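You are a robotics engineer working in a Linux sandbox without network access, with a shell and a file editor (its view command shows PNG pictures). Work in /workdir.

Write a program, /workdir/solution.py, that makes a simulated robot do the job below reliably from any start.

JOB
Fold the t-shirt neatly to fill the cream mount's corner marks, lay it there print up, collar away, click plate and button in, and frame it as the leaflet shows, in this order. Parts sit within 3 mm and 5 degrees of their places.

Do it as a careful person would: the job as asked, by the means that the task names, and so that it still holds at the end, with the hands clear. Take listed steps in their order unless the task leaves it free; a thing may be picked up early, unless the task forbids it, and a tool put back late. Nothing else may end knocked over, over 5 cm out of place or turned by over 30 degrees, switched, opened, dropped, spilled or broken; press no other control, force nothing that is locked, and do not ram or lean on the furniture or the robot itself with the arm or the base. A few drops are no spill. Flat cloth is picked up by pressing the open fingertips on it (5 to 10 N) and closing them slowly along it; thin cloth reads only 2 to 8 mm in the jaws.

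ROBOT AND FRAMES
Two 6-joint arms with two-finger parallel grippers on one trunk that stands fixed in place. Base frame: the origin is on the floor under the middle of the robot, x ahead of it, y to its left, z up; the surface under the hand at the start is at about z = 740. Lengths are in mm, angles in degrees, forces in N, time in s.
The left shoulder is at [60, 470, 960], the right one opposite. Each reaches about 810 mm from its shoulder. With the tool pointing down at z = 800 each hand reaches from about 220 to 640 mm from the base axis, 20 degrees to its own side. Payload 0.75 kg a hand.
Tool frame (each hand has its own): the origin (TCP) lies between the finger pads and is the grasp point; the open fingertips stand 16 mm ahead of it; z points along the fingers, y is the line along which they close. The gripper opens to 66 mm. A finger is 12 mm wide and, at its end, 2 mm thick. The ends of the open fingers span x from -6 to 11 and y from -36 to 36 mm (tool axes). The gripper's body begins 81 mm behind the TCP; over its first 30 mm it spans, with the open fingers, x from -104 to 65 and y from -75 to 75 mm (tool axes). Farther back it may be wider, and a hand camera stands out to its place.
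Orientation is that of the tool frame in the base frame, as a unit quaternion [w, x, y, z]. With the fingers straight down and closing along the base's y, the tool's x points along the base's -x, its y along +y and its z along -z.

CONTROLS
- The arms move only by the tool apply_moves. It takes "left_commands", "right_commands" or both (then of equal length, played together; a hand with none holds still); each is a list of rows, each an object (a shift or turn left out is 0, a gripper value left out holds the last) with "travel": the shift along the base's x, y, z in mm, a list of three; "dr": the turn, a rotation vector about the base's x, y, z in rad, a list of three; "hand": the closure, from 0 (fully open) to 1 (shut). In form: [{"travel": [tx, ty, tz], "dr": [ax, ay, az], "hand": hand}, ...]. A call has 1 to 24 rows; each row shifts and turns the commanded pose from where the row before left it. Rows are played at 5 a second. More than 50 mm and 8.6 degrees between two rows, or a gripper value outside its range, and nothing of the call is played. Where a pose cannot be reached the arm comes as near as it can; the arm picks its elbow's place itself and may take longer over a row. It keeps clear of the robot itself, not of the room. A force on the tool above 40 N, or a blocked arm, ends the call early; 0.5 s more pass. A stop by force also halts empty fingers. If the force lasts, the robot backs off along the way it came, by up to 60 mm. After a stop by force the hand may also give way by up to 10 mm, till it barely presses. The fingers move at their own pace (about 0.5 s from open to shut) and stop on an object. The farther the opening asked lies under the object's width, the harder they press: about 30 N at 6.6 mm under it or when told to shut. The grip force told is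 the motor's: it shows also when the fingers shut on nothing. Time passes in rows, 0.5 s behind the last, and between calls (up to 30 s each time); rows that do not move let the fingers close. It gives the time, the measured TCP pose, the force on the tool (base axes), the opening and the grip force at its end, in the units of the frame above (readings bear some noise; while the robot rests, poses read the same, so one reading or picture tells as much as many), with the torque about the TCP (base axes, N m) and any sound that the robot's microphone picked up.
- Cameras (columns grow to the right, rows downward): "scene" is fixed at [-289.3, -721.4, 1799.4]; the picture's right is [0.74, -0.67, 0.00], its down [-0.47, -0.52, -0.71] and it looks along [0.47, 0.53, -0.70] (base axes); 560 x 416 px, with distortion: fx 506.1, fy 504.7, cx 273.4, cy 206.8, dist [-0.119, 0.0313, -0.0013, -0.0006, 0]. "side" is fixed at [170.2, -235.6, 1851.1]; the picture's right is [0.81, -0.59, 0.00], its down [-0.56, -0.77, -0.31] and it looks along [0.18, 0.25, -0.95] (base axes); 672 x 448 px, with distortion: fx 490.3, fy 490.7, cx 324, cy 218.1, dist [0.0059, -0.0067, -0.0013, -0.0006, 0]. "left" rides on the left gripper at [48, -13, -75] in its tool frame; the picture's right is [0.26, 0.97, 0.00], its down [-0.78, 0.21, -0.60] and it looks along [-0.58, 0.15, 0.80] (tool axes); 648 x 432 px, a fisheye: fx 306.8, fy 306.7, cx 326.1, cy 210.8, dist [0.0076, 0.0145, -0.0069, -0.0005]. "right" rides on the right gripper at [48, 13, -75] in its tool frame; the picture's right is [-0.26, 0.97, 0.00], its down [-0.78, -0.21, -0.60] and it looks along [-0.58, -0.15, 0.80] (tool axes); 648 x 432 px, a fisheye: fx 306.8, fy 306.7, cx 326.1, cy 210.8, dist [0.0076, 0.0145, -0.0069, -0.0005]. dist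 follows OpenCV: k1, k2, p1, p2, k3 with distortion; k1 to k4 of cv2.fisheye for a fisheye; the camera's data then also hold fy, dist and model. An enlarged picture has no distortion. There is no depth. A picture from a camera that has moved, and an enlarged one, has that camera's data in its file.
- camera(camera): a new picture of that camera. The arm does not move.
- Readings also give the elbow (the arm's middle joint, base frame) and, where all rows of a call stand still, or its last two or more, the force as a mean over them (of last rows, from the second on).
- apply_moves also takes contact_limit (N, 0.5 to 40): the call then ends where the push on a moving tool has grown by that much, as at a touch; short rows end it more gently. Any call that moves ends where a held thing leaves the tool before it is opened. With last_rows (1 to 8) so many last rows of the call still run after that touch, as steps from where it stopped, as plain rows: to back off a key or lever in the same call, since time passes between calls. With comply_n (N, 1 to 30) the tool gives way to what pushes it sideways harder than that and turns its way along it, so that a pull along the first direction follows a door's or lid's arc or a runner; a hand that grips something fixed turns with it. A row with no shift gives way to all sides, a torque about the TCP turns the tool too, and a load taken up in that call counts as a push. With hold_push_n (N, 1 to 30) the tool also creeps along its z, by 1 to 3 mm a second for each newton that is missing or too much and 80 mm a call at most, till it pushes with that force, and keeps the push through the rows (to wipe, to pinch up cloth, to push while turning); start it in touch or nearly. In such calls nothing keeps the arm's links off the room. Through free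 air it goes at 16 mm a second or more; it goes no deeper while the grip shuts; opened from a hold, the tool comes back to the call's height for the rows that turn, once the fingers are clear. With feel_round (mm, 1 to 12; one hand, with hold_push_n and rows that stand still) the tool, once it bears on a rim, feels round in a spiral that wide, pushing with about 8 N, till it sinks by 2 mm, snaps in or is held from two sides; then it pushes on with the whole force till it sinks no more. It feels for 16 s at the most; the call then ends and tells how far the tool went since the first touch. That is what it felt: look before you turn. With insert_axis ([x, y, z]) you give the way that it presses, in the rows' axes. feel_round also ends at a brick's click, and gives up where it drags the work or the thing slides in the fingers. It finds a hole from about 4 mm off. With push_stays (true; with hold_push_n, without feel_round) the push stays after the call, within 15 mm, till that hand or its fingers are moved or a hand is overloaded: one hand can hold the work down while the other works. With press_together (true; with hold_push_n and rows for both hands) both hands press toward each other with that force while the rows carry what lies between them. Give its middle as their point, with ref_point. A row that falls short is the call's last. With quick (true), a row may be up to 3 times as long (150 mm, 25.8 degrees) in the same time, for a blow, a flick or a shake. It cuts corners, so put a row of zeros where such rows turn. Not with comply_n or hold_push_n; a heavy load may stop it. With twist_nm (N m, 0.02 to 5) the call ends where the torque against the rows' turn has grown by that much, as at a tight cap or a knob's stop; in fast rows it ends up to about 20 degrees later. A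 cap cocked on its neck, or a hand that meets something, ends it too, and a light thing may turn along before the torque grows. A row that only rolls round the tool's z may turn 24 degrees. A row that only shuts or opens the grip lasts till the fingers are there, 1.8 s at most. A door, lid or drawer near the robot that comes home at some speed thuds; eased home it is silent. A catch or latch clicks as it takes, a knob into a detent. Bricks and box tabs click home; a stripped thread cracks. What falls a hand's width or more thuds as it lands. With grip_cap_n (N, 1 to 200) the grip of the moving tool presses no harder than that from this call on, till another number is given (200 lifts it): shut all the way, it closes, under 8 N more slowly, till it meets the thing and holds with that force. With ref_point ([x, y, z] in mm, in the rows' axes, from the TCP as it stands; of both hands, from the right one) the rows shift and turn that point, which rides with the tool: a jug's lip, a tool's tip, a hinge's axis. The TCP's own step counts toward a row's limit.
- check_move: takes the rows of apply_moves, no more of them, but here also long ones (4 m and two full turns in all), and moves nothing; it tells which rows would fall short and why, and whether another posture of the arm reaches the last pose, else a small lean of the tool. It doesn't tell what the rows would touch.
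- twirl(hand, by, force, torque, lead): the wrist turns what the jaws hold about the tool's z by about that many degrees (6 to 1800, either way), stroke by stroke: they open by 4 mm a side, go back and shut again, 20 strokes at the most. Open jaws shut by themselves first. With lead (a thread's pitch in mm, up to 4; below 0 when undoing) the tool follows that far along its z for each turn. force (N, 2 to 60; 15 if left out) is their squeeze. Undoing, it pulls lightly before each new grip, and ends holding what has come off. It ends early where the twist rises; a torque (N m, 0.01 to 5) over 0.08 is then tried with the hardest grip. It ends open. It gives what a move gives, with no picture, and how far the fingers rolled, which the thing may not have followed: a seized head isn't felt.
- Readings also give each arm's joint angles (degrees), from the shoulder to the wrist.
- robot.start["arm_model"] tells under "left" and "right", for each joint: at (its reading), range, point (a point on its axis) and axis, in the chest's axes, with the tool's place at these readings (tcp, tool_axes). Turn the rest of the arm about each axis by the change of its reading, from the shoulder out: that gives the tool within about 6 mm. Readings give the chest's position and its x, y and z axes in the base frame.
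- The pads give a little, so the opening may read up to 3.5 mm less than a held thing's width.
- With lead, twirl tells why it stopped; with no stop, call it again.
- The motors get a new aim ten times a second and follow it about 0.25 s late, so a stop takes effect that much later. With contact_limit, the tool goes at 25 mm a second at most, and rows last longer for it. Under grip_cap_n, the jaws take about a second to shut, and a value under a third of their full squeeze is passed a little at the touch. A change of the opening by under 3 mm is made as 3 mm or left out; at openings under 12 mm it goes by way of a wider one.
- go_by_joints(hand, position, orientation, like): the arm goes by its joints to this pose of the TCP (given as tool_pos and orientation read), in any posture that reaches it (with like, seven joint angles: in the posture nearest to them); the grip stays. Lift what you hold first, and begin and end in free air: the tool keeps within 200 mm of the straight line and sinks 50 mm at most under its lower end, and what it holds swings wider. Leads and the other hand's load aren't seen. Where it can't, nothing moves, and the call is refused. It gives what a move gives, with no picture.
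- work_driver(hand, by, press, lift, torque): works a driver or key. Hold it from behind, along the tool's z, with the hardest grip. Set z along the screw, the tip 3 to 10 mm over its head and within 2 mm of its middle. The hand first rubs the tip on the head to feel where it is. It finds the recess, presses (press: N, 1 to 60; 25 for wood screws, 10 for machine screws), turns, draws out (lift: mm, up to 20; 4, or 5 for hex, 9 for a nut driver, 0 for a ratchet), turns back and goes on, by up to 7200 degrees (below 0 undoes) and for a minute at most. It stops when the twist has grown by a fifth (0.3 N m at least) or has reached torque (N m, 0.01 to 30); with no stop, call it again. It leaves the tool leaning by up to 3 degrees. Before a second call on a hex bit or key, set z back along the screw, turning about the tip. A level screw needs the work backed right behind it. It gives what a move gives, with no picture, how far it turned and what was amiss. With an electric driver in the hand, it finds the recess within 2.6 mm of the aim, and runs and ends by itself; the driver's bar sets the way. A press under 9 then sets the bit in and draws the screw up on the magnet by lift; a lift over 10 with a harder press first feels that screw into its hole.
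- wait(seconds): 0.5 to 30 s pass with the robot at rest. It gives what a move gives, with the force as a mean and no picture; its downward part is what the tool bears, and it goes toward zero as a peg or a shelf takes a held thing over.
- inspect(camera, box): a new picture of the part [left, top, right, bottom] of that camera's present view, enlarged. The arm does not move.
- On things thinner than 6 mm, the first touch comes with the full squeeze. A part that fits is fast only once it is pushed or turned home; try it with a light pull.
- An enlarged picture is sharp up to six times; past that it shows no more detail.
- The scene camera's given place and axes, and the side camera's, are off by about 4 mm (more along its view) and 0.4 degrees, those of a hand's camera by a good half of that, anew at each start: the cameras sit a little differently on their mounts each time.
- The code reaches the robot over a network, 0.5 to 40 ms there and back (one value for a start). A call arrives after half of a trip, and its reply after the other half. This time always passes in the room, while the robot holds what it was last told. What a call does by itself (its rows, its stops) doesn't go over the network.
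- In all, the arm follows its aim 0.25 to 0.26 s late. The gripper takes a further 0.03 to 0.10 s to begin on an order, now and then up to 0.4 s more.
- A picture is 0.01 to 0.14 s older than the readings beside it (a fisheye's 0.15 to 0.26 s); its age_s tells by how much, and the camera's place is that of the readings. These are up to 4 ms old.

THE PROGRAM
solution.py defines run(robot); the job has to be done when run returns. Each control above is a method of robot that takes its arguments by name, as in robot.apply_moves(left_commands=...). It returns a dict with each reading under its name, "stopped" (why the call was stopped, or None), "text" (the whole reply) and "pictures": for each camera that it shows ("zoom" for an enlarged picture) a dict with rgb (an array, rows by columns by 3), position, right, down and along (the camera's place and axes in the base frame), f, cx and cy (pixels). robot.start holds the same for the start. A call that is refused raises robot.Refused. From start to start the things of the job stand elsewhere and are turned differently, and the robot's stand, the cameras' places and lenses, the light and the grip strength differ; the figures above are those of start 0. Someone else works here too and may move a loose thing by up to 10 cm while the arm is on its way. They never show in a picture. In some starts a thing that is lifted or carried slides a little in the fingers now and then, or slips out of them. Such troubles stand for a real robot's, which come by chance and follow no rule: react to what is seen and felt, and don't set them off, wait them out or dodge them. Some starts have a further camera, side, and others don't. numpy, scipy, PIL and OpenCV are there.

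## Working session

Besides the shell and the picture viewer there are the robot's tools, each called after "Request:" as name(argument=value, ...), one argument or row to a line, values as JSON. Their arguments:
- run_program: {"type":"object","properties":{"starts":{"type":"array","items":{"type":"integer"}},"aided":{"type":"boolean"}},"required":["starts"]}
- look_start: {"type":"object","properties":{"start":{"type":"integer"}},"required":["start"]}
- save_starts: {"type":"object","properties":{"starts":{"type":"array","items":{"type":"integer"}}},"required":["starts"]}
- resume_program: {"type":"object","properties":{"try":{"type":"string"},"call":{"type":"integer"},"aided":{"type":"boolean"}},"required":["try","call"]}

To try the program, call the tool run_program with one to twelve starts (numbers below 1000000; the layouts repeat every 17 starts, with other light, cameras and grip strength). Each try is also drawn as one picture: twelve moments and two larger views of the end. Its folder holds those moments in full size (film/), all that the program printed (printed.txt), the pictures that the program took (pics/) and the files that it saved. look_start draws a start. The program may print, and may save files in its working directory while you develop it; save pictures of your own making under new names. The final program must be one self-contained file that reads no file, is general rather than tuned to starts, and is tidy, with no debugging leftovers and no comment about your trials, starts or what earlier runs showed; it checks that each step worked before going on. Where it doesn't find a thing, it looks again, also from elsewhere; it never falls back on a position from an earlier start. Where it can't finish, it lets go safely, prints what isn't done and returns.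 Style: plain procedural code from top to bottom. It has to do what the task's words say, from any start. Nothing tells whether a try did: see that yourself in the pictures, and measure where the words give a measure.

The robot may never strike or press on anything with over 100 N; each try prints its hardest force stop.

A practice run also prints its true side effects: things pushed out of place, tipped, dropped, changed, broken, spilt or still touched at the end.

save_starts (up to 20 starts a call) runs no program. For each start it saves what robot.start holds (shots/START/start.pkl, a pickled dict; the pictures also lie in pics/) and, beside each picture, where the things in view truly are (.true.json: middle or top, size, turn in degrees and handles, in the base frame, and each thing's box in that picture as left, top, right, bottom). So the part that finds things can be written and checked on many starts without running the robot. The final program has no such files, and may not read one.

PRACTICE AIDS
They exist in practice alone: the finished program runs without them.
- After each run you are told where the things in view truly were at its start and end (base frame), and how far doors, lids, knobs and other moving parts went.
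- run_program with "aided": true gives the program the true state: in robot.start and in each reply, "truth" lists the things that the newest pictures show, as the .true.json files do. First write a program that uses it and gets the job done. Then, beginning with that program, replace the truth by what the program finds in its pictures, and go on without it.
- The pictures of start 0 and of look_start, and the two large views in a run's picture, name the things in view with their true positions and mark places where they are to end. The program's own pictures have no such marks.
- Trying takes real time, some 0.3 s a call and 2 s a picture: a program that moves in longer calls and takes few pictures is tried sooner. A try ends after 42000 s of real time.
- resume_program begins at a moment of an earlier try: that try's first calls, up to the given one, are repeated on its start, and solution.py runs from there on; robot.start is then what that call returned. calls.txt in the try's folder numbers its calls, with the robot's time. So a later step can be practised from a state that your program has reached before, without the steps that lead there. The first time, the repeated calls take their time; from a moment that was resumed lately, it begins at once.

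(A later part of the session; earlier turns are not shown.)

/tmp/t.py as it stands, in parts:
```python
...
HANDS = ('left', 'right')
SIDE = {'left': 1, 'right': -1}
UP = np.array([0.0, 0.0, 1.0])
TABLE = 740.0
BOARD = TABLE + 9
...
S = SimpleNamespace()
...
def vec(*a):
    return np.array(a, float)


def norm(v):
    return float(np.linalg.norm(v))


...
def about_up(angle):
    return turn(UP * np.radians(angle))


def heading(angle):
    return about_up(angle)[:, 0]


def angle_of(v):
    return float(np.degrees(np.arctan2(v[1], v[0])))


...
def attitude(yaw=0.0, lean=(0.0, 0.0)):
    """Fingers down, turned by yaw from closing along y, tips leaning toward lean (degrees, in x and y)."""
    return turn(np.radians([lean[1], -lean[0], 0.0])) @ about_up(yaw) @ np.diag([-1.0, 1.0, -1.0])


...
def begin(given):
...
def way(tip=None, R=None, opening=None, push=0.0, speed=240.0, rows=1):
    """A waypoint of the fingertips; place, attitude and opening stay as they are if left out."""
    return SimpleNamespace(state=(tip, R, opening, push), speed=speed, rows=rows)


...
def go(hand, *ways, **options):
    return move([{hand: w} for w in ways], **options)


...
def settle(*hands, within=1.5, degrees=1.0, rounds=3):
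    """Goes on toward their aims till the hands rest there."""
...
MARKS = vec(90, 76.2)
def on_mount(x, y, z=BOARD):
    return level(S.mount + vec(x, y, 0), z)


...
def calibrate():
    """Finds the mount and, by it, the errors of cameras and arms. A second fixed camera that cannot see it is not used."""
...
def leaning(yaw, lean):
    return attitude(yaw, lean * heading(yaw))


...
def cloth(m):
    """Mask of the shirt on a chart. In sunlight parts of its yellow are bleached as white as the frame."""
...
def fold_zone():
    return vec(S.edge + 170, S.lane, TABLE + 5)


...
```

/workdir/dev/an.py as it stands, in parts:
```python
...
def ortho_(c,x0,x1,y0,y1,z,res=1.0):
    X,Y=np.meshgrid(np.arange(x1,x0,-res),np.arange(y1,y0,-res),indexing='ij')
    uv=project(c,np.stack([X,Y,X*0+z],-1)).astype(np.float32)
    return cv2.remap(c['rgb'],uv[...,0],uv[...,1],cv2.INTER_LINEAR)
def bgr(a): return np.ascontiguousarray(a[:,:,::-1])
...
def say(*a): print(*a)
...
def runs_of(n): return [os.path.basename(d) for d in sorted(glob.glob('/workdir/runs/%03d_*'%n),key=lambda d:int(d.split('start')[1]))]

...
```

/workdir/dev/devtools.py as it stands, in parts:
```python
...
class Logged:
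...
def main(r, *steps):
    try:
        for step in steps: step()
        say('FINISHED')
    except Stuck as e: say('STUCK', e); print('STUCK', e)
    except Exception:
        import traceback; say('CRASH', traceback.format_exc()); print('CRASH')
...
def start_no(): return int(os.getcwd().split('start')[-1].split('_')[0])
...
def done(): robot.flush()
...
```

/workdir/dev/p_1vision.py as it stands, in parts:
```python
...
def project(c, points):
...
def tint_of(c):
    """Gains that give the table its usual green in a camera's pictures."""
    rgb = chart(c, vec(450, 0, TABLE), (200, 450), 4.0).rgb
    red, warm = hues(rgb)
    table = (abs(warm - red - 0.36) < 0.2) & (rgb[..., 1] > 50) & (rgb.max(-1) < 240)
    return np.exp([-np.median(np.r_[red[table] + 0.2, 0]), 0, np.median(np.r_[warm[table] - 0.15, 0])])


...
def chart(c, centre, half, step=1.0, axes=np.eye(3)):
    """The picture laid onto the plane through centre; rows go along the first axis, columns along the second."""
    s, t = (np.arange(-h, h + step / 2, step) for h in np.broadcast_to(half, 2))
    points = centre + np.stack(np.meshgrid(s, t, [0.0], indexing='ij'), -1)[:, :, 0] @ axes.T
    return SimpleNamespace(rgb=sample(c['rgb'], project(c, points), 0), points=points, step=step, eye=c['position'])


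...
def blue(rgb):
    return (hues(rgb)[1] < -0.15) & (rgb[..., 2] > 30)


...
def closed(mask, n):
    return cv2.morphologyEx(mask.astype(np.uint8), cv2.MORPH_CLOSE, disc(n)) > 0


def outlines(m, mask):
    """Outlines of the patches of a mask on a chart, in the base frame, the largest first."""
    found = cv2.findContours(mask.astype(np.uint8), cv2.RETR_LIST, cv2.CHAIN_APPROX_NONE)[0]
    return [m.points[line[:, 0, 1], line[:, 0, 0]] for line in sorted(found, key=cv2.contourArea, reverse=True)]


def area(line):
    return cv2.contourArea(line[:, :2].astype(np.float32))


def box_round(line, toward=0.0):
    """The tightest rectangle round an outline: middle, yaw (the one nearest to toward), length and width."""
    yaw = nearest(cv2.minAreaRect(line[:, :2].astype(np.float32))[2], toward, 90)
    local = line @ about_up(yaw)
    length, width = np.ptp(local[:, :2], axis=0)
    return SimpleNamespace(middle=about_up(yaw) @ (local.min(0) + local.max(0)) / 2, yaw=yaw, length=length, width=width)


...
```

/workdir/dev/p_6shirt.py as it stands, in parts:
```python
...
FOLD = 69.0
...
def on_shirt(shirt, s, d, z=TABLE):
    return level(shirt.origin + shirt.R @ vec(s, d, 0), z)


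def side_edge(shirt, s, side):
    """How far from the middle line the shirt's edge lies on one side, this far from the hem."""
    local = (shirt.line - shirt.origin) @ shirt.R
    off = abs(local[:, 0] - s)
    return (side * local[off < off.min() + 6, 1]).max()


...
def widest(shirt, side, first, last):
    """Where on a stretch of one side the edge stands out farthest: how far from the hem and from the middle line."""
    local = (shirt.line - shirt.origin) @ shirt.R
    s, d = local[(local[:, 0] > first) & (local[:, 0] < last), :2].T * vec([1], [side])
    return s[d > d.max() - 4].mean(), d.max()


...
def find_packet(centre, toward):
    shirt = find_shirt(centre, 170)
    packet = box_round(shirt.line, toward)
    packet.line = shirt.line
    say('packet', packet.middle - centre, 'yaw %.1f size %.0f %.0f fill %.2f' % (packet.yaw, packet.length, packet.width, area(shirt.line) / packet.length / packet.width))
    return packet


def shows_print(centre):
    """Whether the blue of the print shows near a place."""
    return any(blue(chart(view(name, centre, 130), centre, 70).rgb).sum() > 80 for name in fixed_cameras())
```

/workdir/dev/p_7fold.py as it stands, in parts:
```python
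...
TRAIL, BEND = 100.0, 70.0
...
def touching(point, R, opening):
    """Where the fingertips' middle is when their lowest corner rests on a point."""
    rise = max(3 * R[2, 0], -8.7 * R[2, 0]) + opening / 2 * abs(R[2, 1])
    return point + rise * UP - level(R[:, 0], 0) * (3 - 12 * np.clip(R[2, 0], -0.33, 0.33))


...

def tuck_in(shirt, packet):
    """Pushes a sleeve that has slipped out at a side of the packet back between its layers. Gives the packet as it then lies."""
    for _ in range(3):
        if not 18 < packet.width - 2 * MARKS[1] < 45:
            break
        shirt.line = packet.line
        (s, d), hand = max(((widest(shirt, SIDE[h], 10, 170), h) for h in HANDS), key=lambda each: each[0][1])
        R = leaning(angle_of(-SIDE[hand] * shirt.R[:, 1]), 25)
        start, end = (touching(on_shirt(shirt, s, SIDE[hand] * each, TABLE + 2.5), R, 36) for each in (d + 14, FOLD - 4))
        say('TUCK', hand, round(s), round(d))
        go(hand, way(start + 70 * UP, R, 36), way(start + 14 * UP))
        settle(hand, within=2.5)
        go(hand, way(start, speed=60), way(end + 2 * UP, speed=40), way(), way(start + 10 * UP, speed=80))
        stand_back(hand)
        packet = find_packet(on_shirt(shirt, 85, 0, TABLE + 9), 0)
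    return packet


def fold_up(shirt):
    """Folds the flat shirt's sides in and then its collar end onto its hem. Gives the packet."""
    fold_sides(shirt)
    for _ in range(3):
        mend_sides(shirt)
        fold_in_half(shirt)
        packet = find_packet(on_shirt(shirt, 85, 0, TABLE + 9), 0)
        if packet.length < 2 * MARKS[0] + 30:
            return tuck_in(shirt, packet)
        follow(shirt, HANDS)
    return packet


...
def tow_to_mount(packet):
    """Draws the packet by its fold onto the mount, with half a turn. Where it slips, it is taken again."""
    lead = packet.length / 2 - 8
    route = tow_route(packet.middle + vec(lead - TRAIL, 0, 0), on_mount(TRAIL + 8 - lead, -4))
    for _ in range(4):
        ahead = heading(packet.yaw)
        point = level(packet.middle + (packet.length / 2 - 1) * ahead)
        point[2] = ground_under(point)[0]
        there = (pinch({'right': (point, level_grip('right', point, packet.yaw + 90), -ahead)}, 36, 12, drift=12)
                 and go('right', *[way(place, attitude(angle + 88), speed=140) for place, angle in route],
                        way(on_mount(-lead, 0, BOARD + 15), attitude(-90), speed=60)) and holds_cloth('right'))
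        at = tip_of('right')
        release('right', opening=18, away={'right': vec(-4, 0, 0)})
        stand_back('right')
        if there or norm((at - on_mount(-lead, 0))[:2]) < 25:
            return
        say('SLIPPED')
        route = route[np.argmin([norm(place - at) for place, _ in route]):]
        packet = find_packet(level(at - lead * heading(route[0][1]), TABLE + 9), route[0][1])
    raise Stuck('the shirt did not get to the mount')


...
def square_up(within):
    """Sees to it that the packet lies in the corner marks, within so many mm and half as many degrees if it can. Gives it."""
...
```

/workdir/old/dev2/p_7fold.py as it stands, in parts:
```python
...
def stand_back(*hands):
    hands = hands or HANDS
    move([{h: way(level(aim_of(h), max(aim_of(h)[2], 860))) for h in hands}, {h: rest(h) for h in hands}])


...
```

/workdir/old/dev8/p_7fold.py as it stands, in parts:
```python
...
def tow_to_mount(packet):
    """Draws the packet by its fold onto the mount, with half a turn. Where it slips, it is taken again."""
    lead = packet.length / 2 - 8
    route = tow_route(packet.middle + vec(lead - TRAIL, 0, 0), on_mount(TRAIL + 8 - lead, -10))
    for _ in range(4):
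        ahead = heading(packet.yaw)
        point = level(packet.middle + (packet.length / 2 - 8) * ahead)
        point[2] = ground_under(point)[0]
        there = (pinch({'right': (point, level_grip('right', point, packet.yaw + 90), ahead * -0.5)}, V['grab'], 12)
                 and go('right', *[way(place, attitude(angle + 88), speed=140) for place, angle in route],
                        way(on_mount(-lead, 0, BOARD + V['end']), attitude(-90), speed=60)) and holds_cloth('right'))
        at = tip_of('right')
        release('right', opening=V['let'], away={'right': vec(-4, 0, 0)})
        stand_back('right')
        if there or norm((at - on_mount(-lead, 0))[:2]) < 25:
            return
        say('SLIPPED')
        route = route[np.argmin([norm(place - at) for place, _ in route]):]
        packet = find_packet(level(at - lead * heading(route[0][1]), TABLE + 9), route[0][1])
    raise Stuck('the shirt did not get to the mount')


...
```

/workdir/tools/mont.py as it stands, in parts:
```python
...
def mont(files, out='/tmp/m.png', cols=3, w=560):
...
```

View /tmp/m36.png

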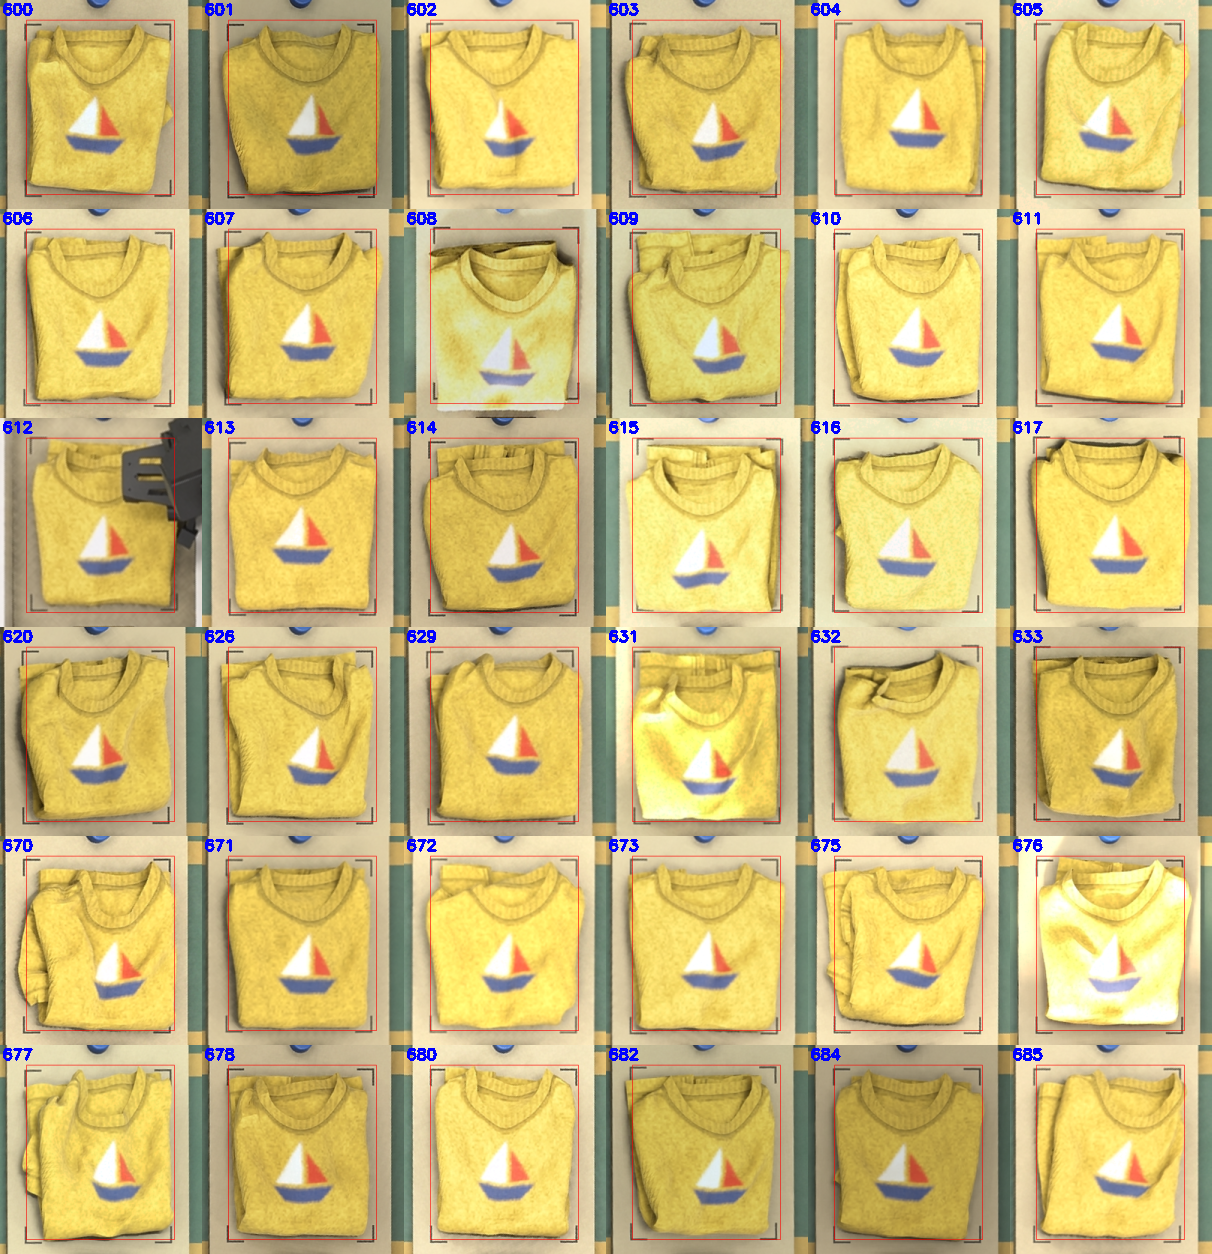

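```bash
cd /workdir && cat > tools/stages <<'EOF'
#!/usr/bin/env python3
# tools/stages RUNS: the packet after the half fold, on arrival and at the end: outline, print offset and side bumps
exec(open('/workdir/dev/an.py').read())
from scipy.ndimage import grey_opening
MT={0:(410,-247),1:(510,-248),2:(510,-348),3:(460,-198),4:(510,-448),5:(460,-298),6:(460,-298),7:(460,-298),8:(460,-498),9:(510,-248),10:(510,-248),11:(510,-248),12:(460,-198),13:(460,-298),14:(560,-398),15:(460,-298),16:(510,-248)}
def load(f):
    c=json.load(open(f)); c={k:(np.array(v) if isinstance(v,list) else v) for k,v in c.items()}
    c['rgb']=np.ascontiguousarray(cv2.imread(f[:-5]+'.png')[:,:,::-1]); return c
S.frame=SimpleNamespace(top=vec(0,5000,788),R=np.eye(3))
out={}
for r in sys.argv[1].split(','):
  for run in runs_of(int(r)):
    s=run.split('start')[1]
    d='/workdir/runs/%s/pics/'%run
    name=min((n for n in ('side','scene') if os.path.exists(d+'000_%s.json'%n)),key=lambda n:json.load(open(d+'000_%s.json'%n))['along'][2])
    first=load(d+'000_%s.json'%name); tint=tint_of(first); M=S.mount=vec(*MT[int(s)%17],BOARD)
    S.edge, S.lane = max(S.mount[0] - 225, 270), np.clip(0, S.mount[1] + 240, S.mount[1] + 420)
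    num=lambda f:int(os.path.basename(f).split('_')[0]); seen={'z':[], 'm':[]}
    last=max(map(num,glob.glob(d+'*_right.png'))); limit=min([n for n in map(num,glob.glob(d+'*_%s.png'%name)) if n>last] or [9999])
    for f in sorted(glob.glob(d+'*_zoom.json'),key=num):
        j=json.load(open(f))
        if norm(vec(*j['position'])-first['position'])>1 or num(f)<60 or num(f)>limit: continue
        c=load(f); c['rgb']=np.where(c['rgb']<254,np.minimum(c['rgb']*tint+.5,255),255).astype(np.uint8)
        for kind,ctr in (('z',fold_zone()-vec(95,0,-4)),('m',M+9*UP)):
            uv=project(c,ctr+vec([115,110,0],[-115,110,0],[115,-110,0],[-115,-110,0]))
            if (uv<0).any() or (uv>c['rgb'].shape[1::-1]).any(): continue
            m=chart(c,ctr,(135,130) if kind=='z' else (108,125),1.0); bl=blue(m.rgb)&(np.abs(m.points-ctr)[...,:2].max(-1)<75)
            if bl.sum()<150: continue
            lines=[l for l in outlines(m,closed(cloth(m),5)) if area(l)>14000]
            if not lines: continue
            line=lines[0]; b=box_round(line,0)
            if b.length>215: continue
            hull=m.points[bl].mean(0); hull=c['position']+(hull-c['position'])*(ctr[2]+12-c['position'][2])/(hull[2]-c['position'][2])
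            seen[kind].append(SimpleNamespace(n=num(f),b=b,line=line,hull=hull,ctr=ctr,c=c if len(seen[kind])<4 else None,f=f)); break
    out[s]=(run,M,seen)
    def row(e,sign):
        R=about_up(e.b.yaw)
        return '%3d y%+5.1f yaw%+5.1f w%3.0f print%+5.1f'%(e.n,(e.b.middle-e.ctr)[1],e.b.yaw,e.b.width,sign*((e.hull-e.b.middle)@R)[1])
    if seen['z'] and seen['m']: print(s,'|',row(seen['z'][-1],-1),'|',row(seen['m'][0],1),'|',row(seen['m'][-1],1),len(seen['z']),len(seen['m']))
    else: print(s,'missing')
pickle.dump(out,open('/tmp/stages.pkl','wb'))
EOF
chmod +x tools/stages && time tools/stages 82,83,85
```

```text
600 | 235 y -4.3 yaw +5.6 w154 print+11.3 | 247 y +9.3 yaw +7.6 w149 print +9.1 | 366 y +1.7 yaw -0.5 w149 print +8.9 1 6
601 | 174 y -5.4 yaw +3.5 w162 print -7.7 | 183 y+16.8 yaw +4.9 w166 print -7.9 | 307 y +8.3 yaw +1.4 w164 print -6.7 1 6
602 | 149 y -0.5 yaw +0.0 w161 print +1.4 | 159 y +4.8 yaw +6.8 w159 print +1.4 | 276 y +6.0 yaw +1.9 w162 print -0.2 1 6
603 | 227 y-11.5 yaw +0.0 w163 print -7.7 | 236 y +5.2 yaw +3.8 w162 print-10.7 | 342 y -0.5 yaw +0.0 w163 print-10.0 1 6
604 | 145 y-14.9 yaw +3.2 w145 print-12.8 | 158 y -5.0 yaw -9.0 w142 print-10.8 | 301 y -4.0 yaw -0.8 w149 print -4.1 1 6
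605 | 175 y -5.5 yaw +0.9 w147 print+13.2 | 186 y -2.6 yaw -2.2 w150 print+13.2 | 311 y -1.8 yaw -2.2 w149 print+13.6 1 6
606 | 166 y +2.7 yaw +0.8 w141 print +4.9 | 180 y +4.0 yaw +0.0 w146 print -1.1 | 283 y -0.7 yaw +0.8 w148 print +0.6 1 6
607 | 138 y -0.1 yaw +1.6 w163 print +2.3 | 149 y +8.0 yaw +0.0 w168 print -3.4 | 297 y +5.0 yaw +0.0 w170 print -2.3 1 4
608 | 185 y -9.1 yaw +1.8 w157 print-16.1 | 196 y +6.0 yaw +0.0 w150 print -8.1 | 374 y -0.7 yaw +3.0 w151 print -0.6 1 6
609 | 216 y-14.2 yaw -2.9 w156 print -4.7 | 225 y -0.0 yaw+25.1 w166 print-10.7 | 328 y -3.3 yaw -2.3 w167 print-11.6 1 6
610 | 186 y +2.7 yaw+10.4 w139 print +4.1 | 199 y +9.3 yaw -3.2 w145 print -3.8 | 320 y +6.0 yaw +0.0 w148 print -4.1 1 6
611 | 157 y -7.9 yaw +6.5 w146 print -4.0 | 166 y+18.2 yaw+10.2 w148 print -4.3 | 311 y +5.8 yaw +1.1 w148 print -5.8 1 7
612 | 135 y-16.7 yaw +0.5 w152 print -2.9 | 148 y -4.2 yaw -8.6 w152 print -3.1 | 302 y -5.0 yaw +0.0 w150 print +0.5 1 10
613 | 139 y-13.9 yaw -0.6 w149 print -1.0 | 150 y +4.3 yaw +1.8 w150 print +2.4 | 267 y -2.9 yaw +0.6 w152 print +1.9 1 7
614 | 193 y -7.7 yaw +1.2 w157 print -6.4 | 204 y+11.3 yaw +8.3 w161 print -9.6 | 318 y -1.1 yaw +3.1 w161 print -7.7 1 6
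615 | 136 y-14.3 yaw +1.3 w165 print-11.0 | 146 y+13.1 yaw -3.4 w161 print -2.8 | 263 y +8.5 yaw +0.0 w157 print -2.8 1 6
616 | 238 y +4.2 yaw +6.0 w146 print+11.5 | 248 y +9.5 yaw -3.4 w150 print +6.6 | 358 y +3.5 yaw +0.0 w151 print +5.3 1 5
617 | 239 y -4.2 yaw +3.8 w157 print +0.7 | 248 y+19.5 yaw+14.9 w161 print -2.3 | 361 y +0.0 yaw +0.0 w164 print -3.5 1 6
620 | 230 y+17.1 yaw -8.1 w147 print +5.5 | 240 y +9.5 yaw +6.7 w156 print +8.1 | 348 y +9.7 yaw +1.9 w154 print +4.5 1 6
626 | 208 y +7.1 yaw +4.8 w150 print -9.5 | 219 y+28.9 yaw+15.5 w160 print -6.8 | 328 y +8.7 yaw +2.2 w156 print -6.0 1 7
629 | 148 y -2.3 yaw -2.5 w152 print +2.4 | 158 y -3.9 yaw +4.2 w156 print -1.4 | 262 y -3.4 yaw +2.2 w157 print +1.1 1 6
631 | 179 y -6.3 yaw -5.8 w160 print -3.0 | 190 y+27.5 yaw+13.0 w154 print -4.2 | 319 y +5.0 yaw +0.5 w152 print -3.1 1 6
632 | 137 y-26.4 yaw +4.1 w153 print+10.2 | 149 y -7.1 yaw -5.9 w145 print -3.3 | 268 y-10.0 yaw +0.0 w146 print +1.0 1 6
633 | 219 y +8.5 yaw -7.0 w143 print -3.4 | 232 y+11.1 yaw +8.5 w148 print -1.1 | 361 y +8.0 yaw +2.7 w147 print -2.4 1 5
670 | 150 y-26.5 yaw -4.5 w156 print -9.2 | 161 y+16.6 yaw +6.3 w161 print-14.3 | 266 y +3.5 yaw +0.0 w163 print-16.9 1 6
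671 | 279 y -3.5 yaw +1.4 w147 print -1.1 | 290 y+12.2 yaw +4.9 w147 print -2.5 | 487 y +9.0 yaw +0.9 w147 print -2.4 1 7
672 | 137 y-21.2 yaw+10.6 w165 print -8.7 | 147 y+10.5 yaw+12.2 w164 print -1.4 | 272 y -0.8 yaw +0.6 w163 print -0.0 1 6
673 | 174 y+19.1 yaw +9.9 w162 print +7.6 | 185 y+10.9 yaw +2.6 w159 print +0.4 | 330 y -1.5 yaw +0.0 w161 print +0.6 1 7
675 | 136 y+14.4 yaw -5.5 w154 print +7.0 | 149 y+26.0 yaw +1.5 w153 print -5.2 | 278 y +6.5 yaw +0.0 w167 print -7.7 1 7
676 | 413 y +0.0 yaw +0.0 w156 print -1.0 | 250 y+16.6 yaw +5.4 w145 print -9.3 | 617 y -4.3 yaw -2.3 w156 print -1.6 3 12
677 | 209 y-18.2 yaw +0.8 w156 print -9.3 | 221 y+11.8 yaw -4.1 w156 print-18.4 | 327 y +3.0 yaw +1.8 w157 print-15.0 1 6
678 | 167 y -8.8 yaw -1.2 w140 print +4.0 | 177 y +7.2 yaw +5.2 w139 print +2.0 | 298 y +5.5 yaw +0.9 w143 print -1.0 1 6
680 | 144 y -7.1 yaw -1.0 w147 print -2.4 | 156 y +1.3 yaw -1.0 w143 print -0.3 | 257 y +2.4 yaw -2.2 w144 print -2.4 1 5
682 | 179 y +3.5 yaw +0.0 w143 print -6.3 | 190 y+16.0 yaw +7.6 w150 print -9.8 | 339 y +9.6 yaw +1.0 w153 print-13.9 1 4
684 | 214 y+10.2 yaw -2.4 w154 print +5.9 | 224 y +5.6 yaw -4.9 w154 print +3.8 | 544 y +5.2 yaw -2.2 w153 print +4.6 1 7
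685 | 236 y-11.2 yaw -2.7 w139 print +2.8 | 245 y +6.8 yaw +6.6 w150 print -3.1 | 374 y -0.0 yaw -2.1 w151 print -8.9 1 7
real	0m18.977s
user	0m16.214s
sys	0m2.067s
```

```bash
cd /workdir && cat > /tmp/bump.py <<'EOF'
exec(open('/workdir/dev/an.py').read())
from scipy.ndimage import grey_opening
out=pickle.load(open('/tmp/stages.pkl','rb'))
def bulge(b,line,side):
    R=about_up(b.yaw); local=(line-b.middle)@R
    ss=np.arange(-68,69,2.0)
    d=np.array([(side*local[abs(local[:,0]-s)<2,1]).max() if (abs(local[:,0]-s)<2).any() else 0 for s in ss])
    best=0,0
    # height over the lowest chord between a point before and a point behind
    for k in range(1,len(ss)-1):
        i,j=np.meshgrid(np.arange(k),np.arange(k+1,len(ss)))
        chord=d[i]+(d[j]-d[i])*(k-i)/(j-i)
        h=d[k]-chord.min()
        if h>best[0]: best=h,ss[k]
    return best
ims=[]
for s,(run,M,seen) in out.items():
    e=seen['z'][-1] if s!='676' else seen['z'][0]; m=seen['m'][-1]
    bl,br=bulge(e.b,e.line,1),bulge(e.b,e.line,-1)
    print(s,'zone L %4.1f@%3.0f R %4.1f@%3.0f'%(*bl,*br),'| end L %4.1f R %4.1f'%(bulge(m.b,m.line,1)[0],bulge(m.b,m.line,-1)[0]))
    if e.c is not None:
        o=e.b.middle; im=bgr(ortho_(e.c,o[0]-100,o[0]+100,o[1]-100,o[1]+100,e.ctr[2],1.0)); cv2.putText(im,'%s L%.0f R%.0f'%(s,bl[0],br[0]),(2,12),0,.45,(255,0,0),1,cv2.LINE_AA); ims.append(im)
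mont(ims,cols=6,w=200)
EOF
python3 /tmp/bump.py
```

```text
600 zone L 17.5@  8 R  9.4@-32 | end L  3.0 R 12.2
601 zone L  5.8@-54 R  7.4@-38 | end L 13.2 R  2.3
602 zone L  6.9@-36 R 11.9@-60 | end L  3.2 R  3.1
603 zone L  4.0@-16 R 21.9@-44 | end L 16.6 R  5.3
604 zone L  8.1@-48 R  5.0@-30 | end L  4.0 R 17.5
605 zone L 14.3@-54 R  3.5@-14 | end L  5.8 R  9.7
606 zone L  3.9@  2 R  2.6@-26 | end L  4.1 R  4.0
607 zone L  8.4@-36 R  6.5@-46 | end L  1.4 R  5.6
608 zone L  1.9@ 22 R  4.1@-32 | end L 92.4 R 17.9
609 zone L  3.6@-44 R 14.8@-26 | end L 14.4 R  2.5
610 zone L  8.5@-28 R  4.1@  4 | end L  9.0 R  9.9
611 zone L  2.0@ 34 R  4.8@-28 | end L  1.0 R  3.2
612 zone L  5.3@-46 R 13.8@-34 | end L 13.8 R 42.1
613 zone L  7.3@-50 R  8.3@-26 | end L  4.5 R  3.2
614 zone L  8.2@-44 R 17.5@-44 | end L 17.3 R  4.9
615 zone L  3.1@-56 R 20.4@-52 | end L 20.3 R  3.7
616 zone L 13.9@-48 R  3.1@-40 | end L  9.0 R 14.0
617 zone L  6.5@-36 R  5.8@-36 | end L  8.6 R  6.3
620 zone L  1.9@ 24 R  7.6@ -4 | end L  5.7 R  3.2
626 zone L  7.9@-24 R  5.2@-40 | end L  1.4 R  6.5
629 zone L  2.3@  4 R 23.7@-56 | end L  5.0 R 11.2
631 zone L  3.9@-46 R 11.5@-10 | end L  9.0 R  2.6
632 zone L  9.2@-58 R 13.7@-44 | end L  7.5 R  4.2
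633 zone L  3.4@-20 R  3.2@-20 | end L  5.7 R  4.6
670 zone L  2.6@ -4 R 18.8@ 18 | end L 21.4 R  4.7
671 zone L  1.5@  0 R  9.4@-46 | end L  5.8 R  5.6
672 zone L 15.5@-48 R 20.2@-36 | end L 14.4 R 16.3
673 zone L  8.9@-40 R  3.3@-52 | end L  2.2 R  5.9
675 zone L  3.2@ -4 R  3.0@ -6 | end L  8.4 R  8.4
676 zone L  2.0@  2 R  6.3@-42 | end L 77.7 R 45.7
677 zone L  2.2@ 14 R 12.5@  6 | end L 14.0 R  1.3
678 zone L  2.1@  6 R  5.4@-32 | end L  1.5 R  3.8
680 zone L  6.5@-46 R  9.3@-38 | end L  6.5 R  4.2
682 zone L  7.0@-30 R  4.1@-10 | end L  4.0 R  7.0
684 zone L 13.8@-52 R 14.1@-46 | end L  7.5 R  7.1
685 zone L  2.3@  0 R  2.3@-30 | end L  5.7 R  5.3
```

View /tmp/m.png

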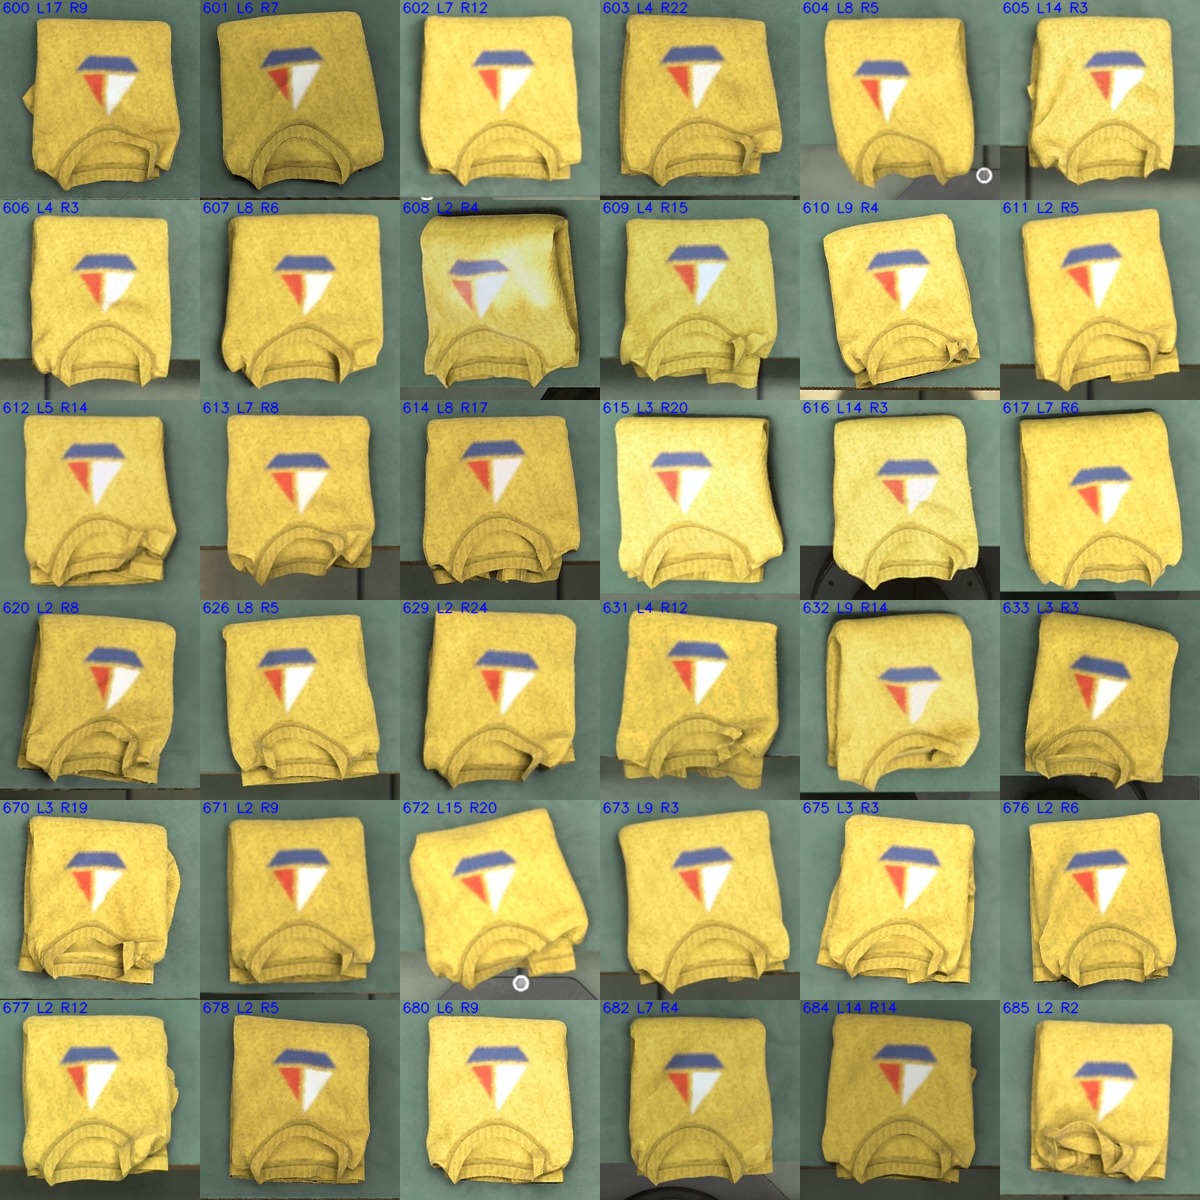

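```bash
cd /workdir && mkdir -p old/dev20 && cp dev/*.py old/dev20/ && sed -n '/^def take_stand/,/^def spare_reach/p' dev/base.py; sed -n '/^def calibrate/,/^def two_views/p' dev/p_2calib.py; sed -n '/^def leaning/,/^def seat/p' dev/p_4parts.py; sed -n '/^def stand_back/,/^def look_over/p' dev/p_2calib.py; sed -n '/^def box_round/,/^def off_box/p' dev/p_1vision.py; sed -n '/^def find_frame/,/^def spot_button/p' dev/p_3things.py; for s in 670 677; do n=$([ $s = 670 ] && echo 140 || echo 196); sed -n "$n,$((n+14))p" runs/085_start$s/calls.txt | tr '\n' ';'; echo; done; ls runs/085_start670/pics | grep png | sed -n '30,60p' | tr '\n' ' '
```

```text
def take_stand(hand, keep_aim=False):
    """Reckons the next rows from where the hand has got to."""
    if not keep_aim:
        S.aim[hand], S.push[hand] = pose(hand), 0.0
    S.reading[hand] = read_pose(hand)
    S.sent[hand] = command_for(hand, *read_pose(hand), S.push[hand])


def begin(given):
    global robot
    robot = given
    S.now, S.reading, S.sent, S.aim, S.opening, S.push = {}, {}, {}, {}, {}, {}
    S.sense = {h: np.zeros(6) for h in HANDS}
    S.arm_error = {h: np.zeros(9) for h in HANDS}
    S.lens_error = {name: np.zeros(6) for name in robot.start['pictures']}
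    S.cameras = {name: {**c, 'rgb': None, 'size': c['rgb'].shape[1::-1]} for name, c in robot.start['pictures'].items()}
    S.tint = {name: tint_of(c) for name, c in robot.start['pictures'].items()}
    S.clicks, S.shirt_laid, S.seen = 0, False, {}
    note(robot.start)
    for h in HANDS:
        take_stand(h)
        S.opening[h] = min(gap(h), 66.0)


def spare_reach(hand, tip, R):
def calibrate():
    """Finds the mount and, by it, the errors of cameras and arms. A second fixed camera that cannot see it is not used."""
    S.watched = vec(470, -250, TABLE)
    go_both([rest(h) for h in HANDS], [way(), way()])
    for name in 2 * fixed_cameras():
        S.mount = spot_mount(picture(name), vec(480, -100, BOARD), (340, 700))
        if S.mount is not None:
            break
    else:
        raise Stuck('the mount was not found')
    S.watched, sightings = S.mount, []
    for h in ('right', 'left'):
        sightings += sightings_by(h)
        go(h, rest(h))
    for name in fixed_cameras():
        sighting = sight_mount_afar(view(name, S.mount, 200))
        if sighting is not None:
            sightings.append((name, 1, np.eye(6), sighting.off, sighting.covariance))
        elif name != fixed_cameras()[0]:
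            say('DROPPED', name)
            del S.cameras[name]
    solve_errors(sightings)


def two_views(centre, half):
def leaning(yaw, lean):
    return attitude(yaw, lean * heading(yaw))


def seat(name):
def stand_back(*hands):
    move([{h: way(level(aim_of(h), max(aim_of(h)[2], 860))) for h in hands}, {h: rest(h) for h in hands}])


def look_over(hand, place, yaw):
def box_round(line, toward=0.0):
    """The tightest rectangle round an outline: middle, yaw (the one nearest to toward), length and width."""
    yaw = nearest(cv2.minAreaRect(line[:, :2].astype(np.float32))[2], toward, 90)
    local = line @ about_up(yaw)
    length, width = np.ptp(local[:, :2], axis=0)
    return SimpleNamespace(middle=about_up(yaw) @ (local.min(0) + local.max(0)) / 2, yaw=yaw, length=length, width=width)


def off_box(half):
def find_frame(near=None):
    """The frame's pose. If the fixed cameras do not show it, the left hand's looks too."""
    found = locate_frame(near)
    for y in (420, 620):
        if not found:
            c = look_over('left', on_mount(-170, y), -20)
            guess = spot_frame(c)
            found = guess and sight_frame(guess, [c]) or locate_frame()
    if not found:
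        raise Stuck('the frame was not found')
    S.frame = found
    return found


def spot_button(c, centre, half, step=1.0):
140 252.6 s inspect;141 256.4 s apply_moves;142 257.5 s wait;143 257.5 s camera;144 257.6 s inspect;145 258.9 s apply_moves;146 260.4 s apply_moves;147 262.0 s apply_moves;148 263.5 s apply_moves;149 264.9 s apply_moves;150 266.4 s apply_moves;151 267.9 s apply_moves;152 268.9 s wait;153 269.0 s camera;154 269.0 s inspect;
196 303.5 s inspect;197 306.3 s apply_moves;198 307.3 s wait;199 307.3 s camera;200 307.3 s inspect;201 308.6 s apply_moves;202 310.1 s apply_moves;203 311.8 s apply_moves;204 313.3 s apply_moves;205 314.6 s apply_moves;206 316.1 s apply_moves;207 317.6 s apply_moves;208 318.6 s wait;209 318.7 s camera;210 318.7 s inspect;
083_right.png 084_zoom.png 086_zoom.png 089_zoom.png 091_zoom.png 113_zoom.png 114_zoom.png 115_zoom.png 123_left.png 127_zoom.png 136_right.png 140_zoom.png 150_zoom.png 161_zoom.png 169_zoom.png 170_zoom.png 171_zoom.png 174_right.png 175_zoom.png 185_right.png 186_zoom.png 189_right.png 190_zoom.png 192_right.png 204_right.png 205_zoom.png 213_right.png 214_zoom.png 216_zoom.png 219_right.png 220_zoom.png 
```

```bash
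cd /workdir && cp /tmp/stages.pkl /tmp/stages36.pkl && tools/stages 69,72,73,75,76,84 > /tmp/st2.txt; cp /tmp/stages.pkl /tmp/stages_dev.pkl; cat > /tmp/bump2.py <<'EOF'
exec(open('/workdir/dev/an.py').read())
def bulge(packet, side):
    R = about_up(packet.yaw) * vec(1, side, 1)
    s, d = ((packet.line - packet.middle) @ R)[:, :2].T
    stations = np.arange(-44, 66, 2.0)
    edge = np.array([d[abs(s - each) < 2].max(initial=0) for each in stations])
    peak = max(range(12, 45), key=lambda k: edge[k] - max(edge[:k].min(), edge[k:].min()))
    return stations[peak], edge[peak] - max(edge[:peak].min(), edge[peak:].min())
def bulge2(packet, side):
    R = about_up(packet.yaw) * vec(1, side, 1)
    s, d = ((packet.line - packet.middle) @ R)[:, :2].T
    stations = np.arange(-44, 66, 2.0)
    edge = np.array([d[abs(s - each) < 2].max(initial=0) for each in stations])
    line = np.linspace(edge[:8].min(), edge[-8:].min(), len(edge))
    k=np.argmax((edge-line)[10:-8])+10
    return stations[k], (edge-line)[k]
rows=[]
for f in ('/tmp/stages36.pkl','/tmp/stages_dev.pkl'):
  for s,(run,M,seen) in pickle.load(open(f,'rb')).items():
    for e in seen['z'][:1]:
        e.b.line=e.line
        a=max((bulge(e.b,k)[::-1]+(k,) for k in (1,-1))); b=max((bulge2(e.b,k)[::-1]+(k,) for k in (1,-1)))
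        rows.append((max(a[0],b[0]),run,e,a,b))
rows.sort(key=lambda r:-r[0]); print(len(rows))
ims=[]
for _,run,e,a,b in rows[:24]:
    o=e.b.middle; im=bgr(ortho_(e.c,o[0]-105,o[0]+105,o[1]-105,o[1]+105,e.ctr[2],1.0))
    cv2.putText(im,'%s #%d w%.0f'%(run.replace('_start',' '),e.n,e.b.width),(2,12),0,.42,(255,0,0),1,cv2.LINE_AA)
    cv2.putText(im,'%.0f@%.0f%s  %.0f@%.0f%s'%(a[0],a[1],'RL'[a[2]>0],b[0],b[1],'RL'[b[2]>0]),(2,204),0,.45,(0,0,255),1,cv2.LINE_AA); ims.append(im)
mont(ims,cols=6,w=210)
EOF
python3 /tmp/bump2.py; python3 - <<'EOF'
import re,numpy as np
A=[]
for l in open('/tmp/st2.txt'):
    v=re.findall(r'y *([-+] *[\d.]+) yaw *([-+][\d.]+) w(\d+) print *([-+][\d.]+)',l)
    if len(v)==3: A.append([float(x) for t in v for x in t])
A=np.array(A); print(len(A)); print(np.median(A,0).round(1)); print(A.std(0).round(1))
EOF
```

```text
72
0
nan
nanTraceback (most recent call last):
  File "/workdir/tools/stages", line 15, in <module>
    name=min((n for n in ('side','scene') if os.path.exists(d+'000_%s.json'%n)),key=lambda n:json.load(open(d+'000_%s.json'%n))['along'][2])
ValueError: min() iterable argument is empty
numpy/_core/fromnumeric.py:3860: RuntimeWarning: Mean of empty slice.
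  return _methods._mean(a, axis=axis, dtype=dtype,
numpy/_core/_methods.py:144: RuntimeWarning: invalid value encountered in scalar divide
  ret = ret.dtype.type(ret / rcount)
numpy/_core/_methods.py:222: RuntimeWarning: Degrees of freedom <= 0 for slice
  ret = _var(a, axis=axis, dtype=dtype, out=out, ddof=ddof,
numpy/_core/_methods.py:180: RuntimeWarning: invalid value encountered in divide
  arrmean = um.true_divide(arrmean, div, out=arrmean,
numpy/_core/_methods.py:214: RuntimeWarning: invalid value encountered in scalar divide
  ret = ret.dtype.type(ret / rcount)
```

View /tmp/m.png

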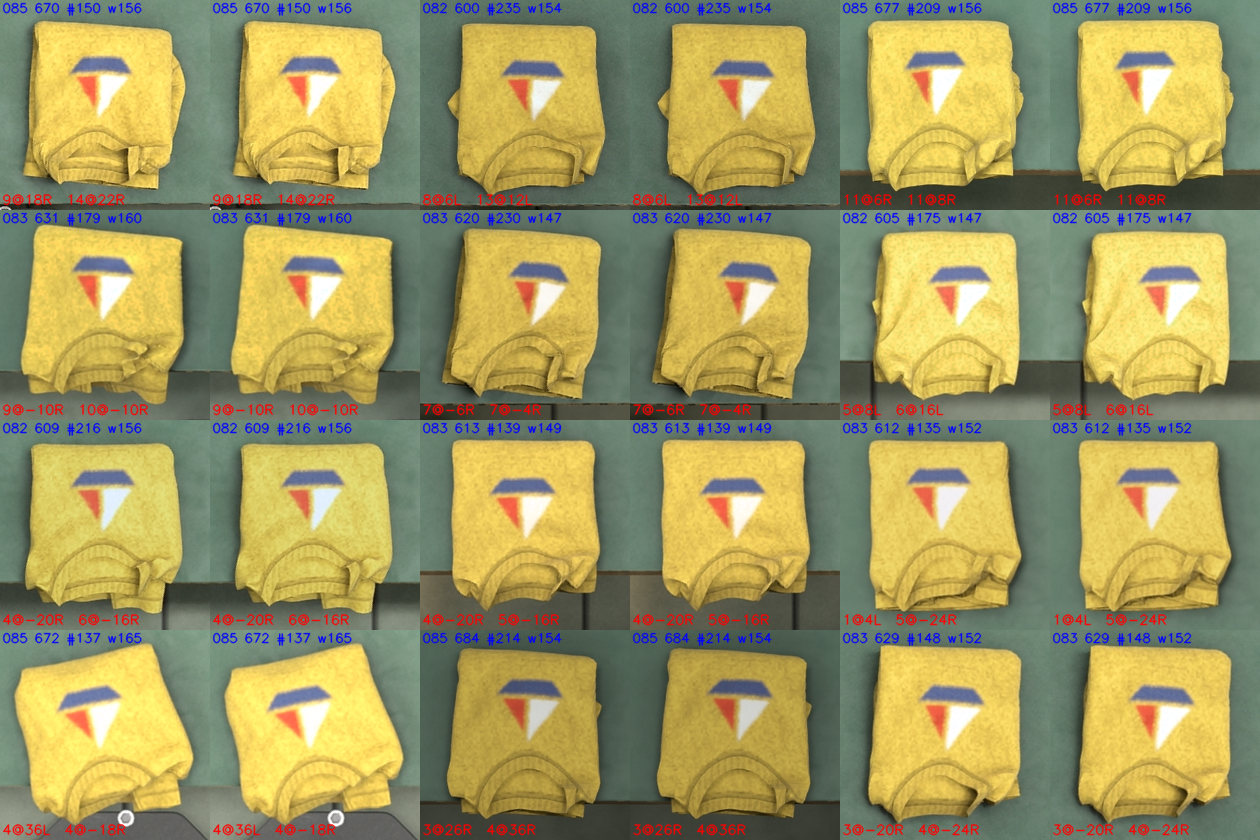

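```bash
cd /workdir && python3 - <<'EOF'
p='dev/p_6shirt.py'; s=open(p).read()
s=s.replace('''    packet.line = shirt.line
    say('packet',''','''    packet.line, packet.origin, packet.R = shirt.line, packet.middle, about_up(packet.yaw)
    say('packet',''')
s=s.replace('''def shows_print(centre):''','''def bulge(packet, side):
    """Where the middle of one of the packet's sides stands out farthest, and where the line between that side's ends runs there."""
    s, d = widest(packet, side, 0, 46)
    return s, d, np.interp(s, (-44, 60), [min(side_edge(packet, each, side) for each in end) for end in ((-44, -34), (50, 60))])


def shows_print(centre):''')
open(p,'w').write(s)
p='dev/p_7fold.py'; s=open(p).read()
a=s.index('def tuck_in('); b=s.index('def fold_up(')
s=s[:a]+'''def push_in(hand, body, s, d, to):
    """Pushes the cloth that sticks out at the hand's side of the packet inward along the table, with both fingertips."""
    R = leaning(angle_of(-SIDE[hand] * body.R[:, 1]), 25)
    start, end = (touching(on_shirt(body, s, SIDE[hand] * each, TABLE + 2.5), R, 36) for each in (d + 14, to))
    say('TUCK', hand, round(s), round(d), round(to))
    go(hand, way(start + 70 * UP, R, 36), way(start + 14 * UP))
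    settle(hand, within=2.5)
    go(hand, way(start, speed=60), way(end + 2 * UP, speed=40), way(), way(start + 10 * UP, speed=80))
    stand_back(hand)


def tuck_in(shirt, packet):
    """Pushes a sleeve that has slipped out at a side of the packet back between its layers. Gives the packet as it then lies."""
    for _ in range(3):
        shirt.line, excess = packet.line, packet.width - 2 * MARKS[1]
        (s, d, edge), hand = max(((bulge(packet, SIDE[h]), h) for h in HANDS), key=lambda each: each[0][1] - each[0][2])
        say('bulge', hand, round(s), round(d - edge, 1))
        if 18 < excess < 45:
            (s, d), hand = max(((widest(shirt, SIDE[h], 10, 170), h) for h in HANDS), key=lambda each: each[0][1])
            push_in(hand, shirt, s, d, FOLD - 4)
        elif excess < 45 and d - edge > 7:
            push_in(hand, packet, s, d, edge - 8)
        else:
            break
        packet = find_packet(on_shirt(shirt, 85, 0, TABLE + 9), 0)
    return packet


'''+s[b:]
s=s.replace("on_mount(TRAIL + 8 - lead, -4))","on_mount(TRAIL + 8 - lead, -10))").replace("way(on_mount(-lead, 0, BOARD + 15), attitude(-90), speed=60))","way(on_mount(-lead, -3, BOARD + 15), attitude(-90), speed=60))")
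open(p,'w').write(s)
EOF
cat > /tmp/bump3.py <<'EOF'
exec(open('/workdir/dev/an.py').read())
rows=[]
for s,(run,M,seen) in pickle.load(open('/tmp/stages36.pkl','rb')).items():
    e=seen['z'][0]; p=e.b; p.line,p.origin,p.R=e.line,p.middle,about_up(p.yaw)
    rows.append(max((round(float(b[1]-b[2]),1),s,k,round(float(b[0]))) for k in (1,-1) for b in [bulge(p,k)]))
print(sorted(rows)[::-1][:12])
EOF
python3 /tmp/bump3.py
cat > dev/retuck.txt <<'EOF'
def run(r):
    global robot
    np.set_printoptions(precision=1, suppress=True, linewidth=200)
    s = start_no(); d = [x for x in glob.glob('/workdir/runs/08[235]_start%d/pics/' % s)][0]
    def load(f):
        c = json.load(open(f)); c = {k: (np.array(v) if isinstance(v, list) else v) for k, v in c.items()}
        c['rgb'] = np.ascontiguousarray(cv2.imread(f[:-5] + '.png')[:, :, ::-1]); return c
    L = Logged(r); L.start = {**r.wait(seconds=0.5), 'pictures': {os.path.basename(f)[4:-5]: load(f) for f in glob.glob(d + '000_*.json') if 'true' not in f}}
    begin(L)
    def f():
        calibrate()
        S.edge, S.lane = max(S.mount[0] - 225, 270), np.clip(0, S.mount[1] + 240, S.mount[1] + 420)
        S.watched = fold_zone(); stand_back(*HANDS)
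        S.frame = SimpleNamespace(top=vec(0, 5000, 788), R=np.eye(3))
        packet = find_packet(fold_zone() - vec(90, 0, -4), 0)
        shirt = SimpleNamespace(origin=packet.middle - 75 * heading(packet.yaw), R=about_up(packet.yaw))
        packet = tuck_in(shirt, packet)
        S.watched = S.mount; tow_to_mount(packet); square_up(6)
    main(r, f); done()
EOF
tools/b < dev/retuck.txt; grep -n "inspect" runs/082_start600/calls.txt | awk -F: '$1>215 && $1<260' | tr '\n' ';'
```

```text
[(11.5, '600', 1, 8), (11.0, '670', -1, 20), (10.0, '677', -1, 12), (5.9, '631', -1, 17), (5.7, '620', -1, 15), (5.2, '609', -1, 18), (4.6, '605', 1, 10), (3.4, '614', -1, 14), (3.2, '675', -1, 16), (3.1, '603', 1, 20), (2.9, '606', 1, 23), (2.8, '684', -1, 19)]
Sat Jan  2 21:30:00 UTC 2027
219:219 331.9 s inspect;220:220 332.0 s inspect;221:221 332.1 s inspect;225:225 335.8 s inspect;235:235 347.3 s inspect;239:239 352.2 s inspect;
```

```bash
cd /workdir && python3 - <<'EOF'
import glob,os,json
for run,want in (('085_start670',150),('085_start677',209),('082_start600',235),('085_start675',136)):
    calls=[l.split() for l in open('runs/%s/calls.txt'%run)]
    ins=[c for c in calls if c[-1]=='inspect']
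    z=sorted(int(os.path.basename(f).split('_')[0]) for f in glob.glob('runs/%s/pics/*_zoom.png'%run))
    k=z.index(want); print(run,len(ins),len(z),ins[k-1],ins[k],ins[k+1], [c[-1][:3] for c in calls[int(ins[k-1][0]):int(ins[k+1][0])]])
EOF
```

```text
085_start670 52 52 ['114', '190.3', 's', 'inspect'] ['122', '209.3', 's', 'inspect'] ['131', '238.3', 's', 'inspect'] ['app', 'app', 'app', 'app', 'app', 'app', 'app', 'ins', 'app', 'app', 'app', 'app', 'app', 'app', 'app', 'app', 'ins']
085_start677 69 69 ['169', '249.1', 's', 'inspect'] ['178', '269.0', 's', 'inspect'] ['188', '292.1', 's', 'inspect'] ['app', 'app', 'app', 'app', 'app', 'app', 'app', 'app', 'ins', 'app', 'app', 'app', 'app', 'app', 'app', 'app', 'app', 'app', 'ins']
082_start600 76 76 ['193', '276.3', 's', 'inspect'] ['202', '296.7', 's', 'inspect'] ['212', '320.0', 's', 'inspect'] ['app', 'app', 'app', 'app', 'app', 'app', 'app', 'app', 'ins', 'app', 'app', 'app', 'app', 'app', 'app', 'app', 'app', 'app', 'ins']
085_start675 50 50 ['102', '162.0', 's', 'inspect'] ['111', '182.2', 's', 'inspect'] ['122', '207.8', 's', 'inspect'] ['app', 'app', 'app', 'app', 'app', 'app', 'app', 'app', 'ins', 'app', 'app', 'app', 'app', 'app', 'app', 'app', 'app', 'app', 'app', 'ins']
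```

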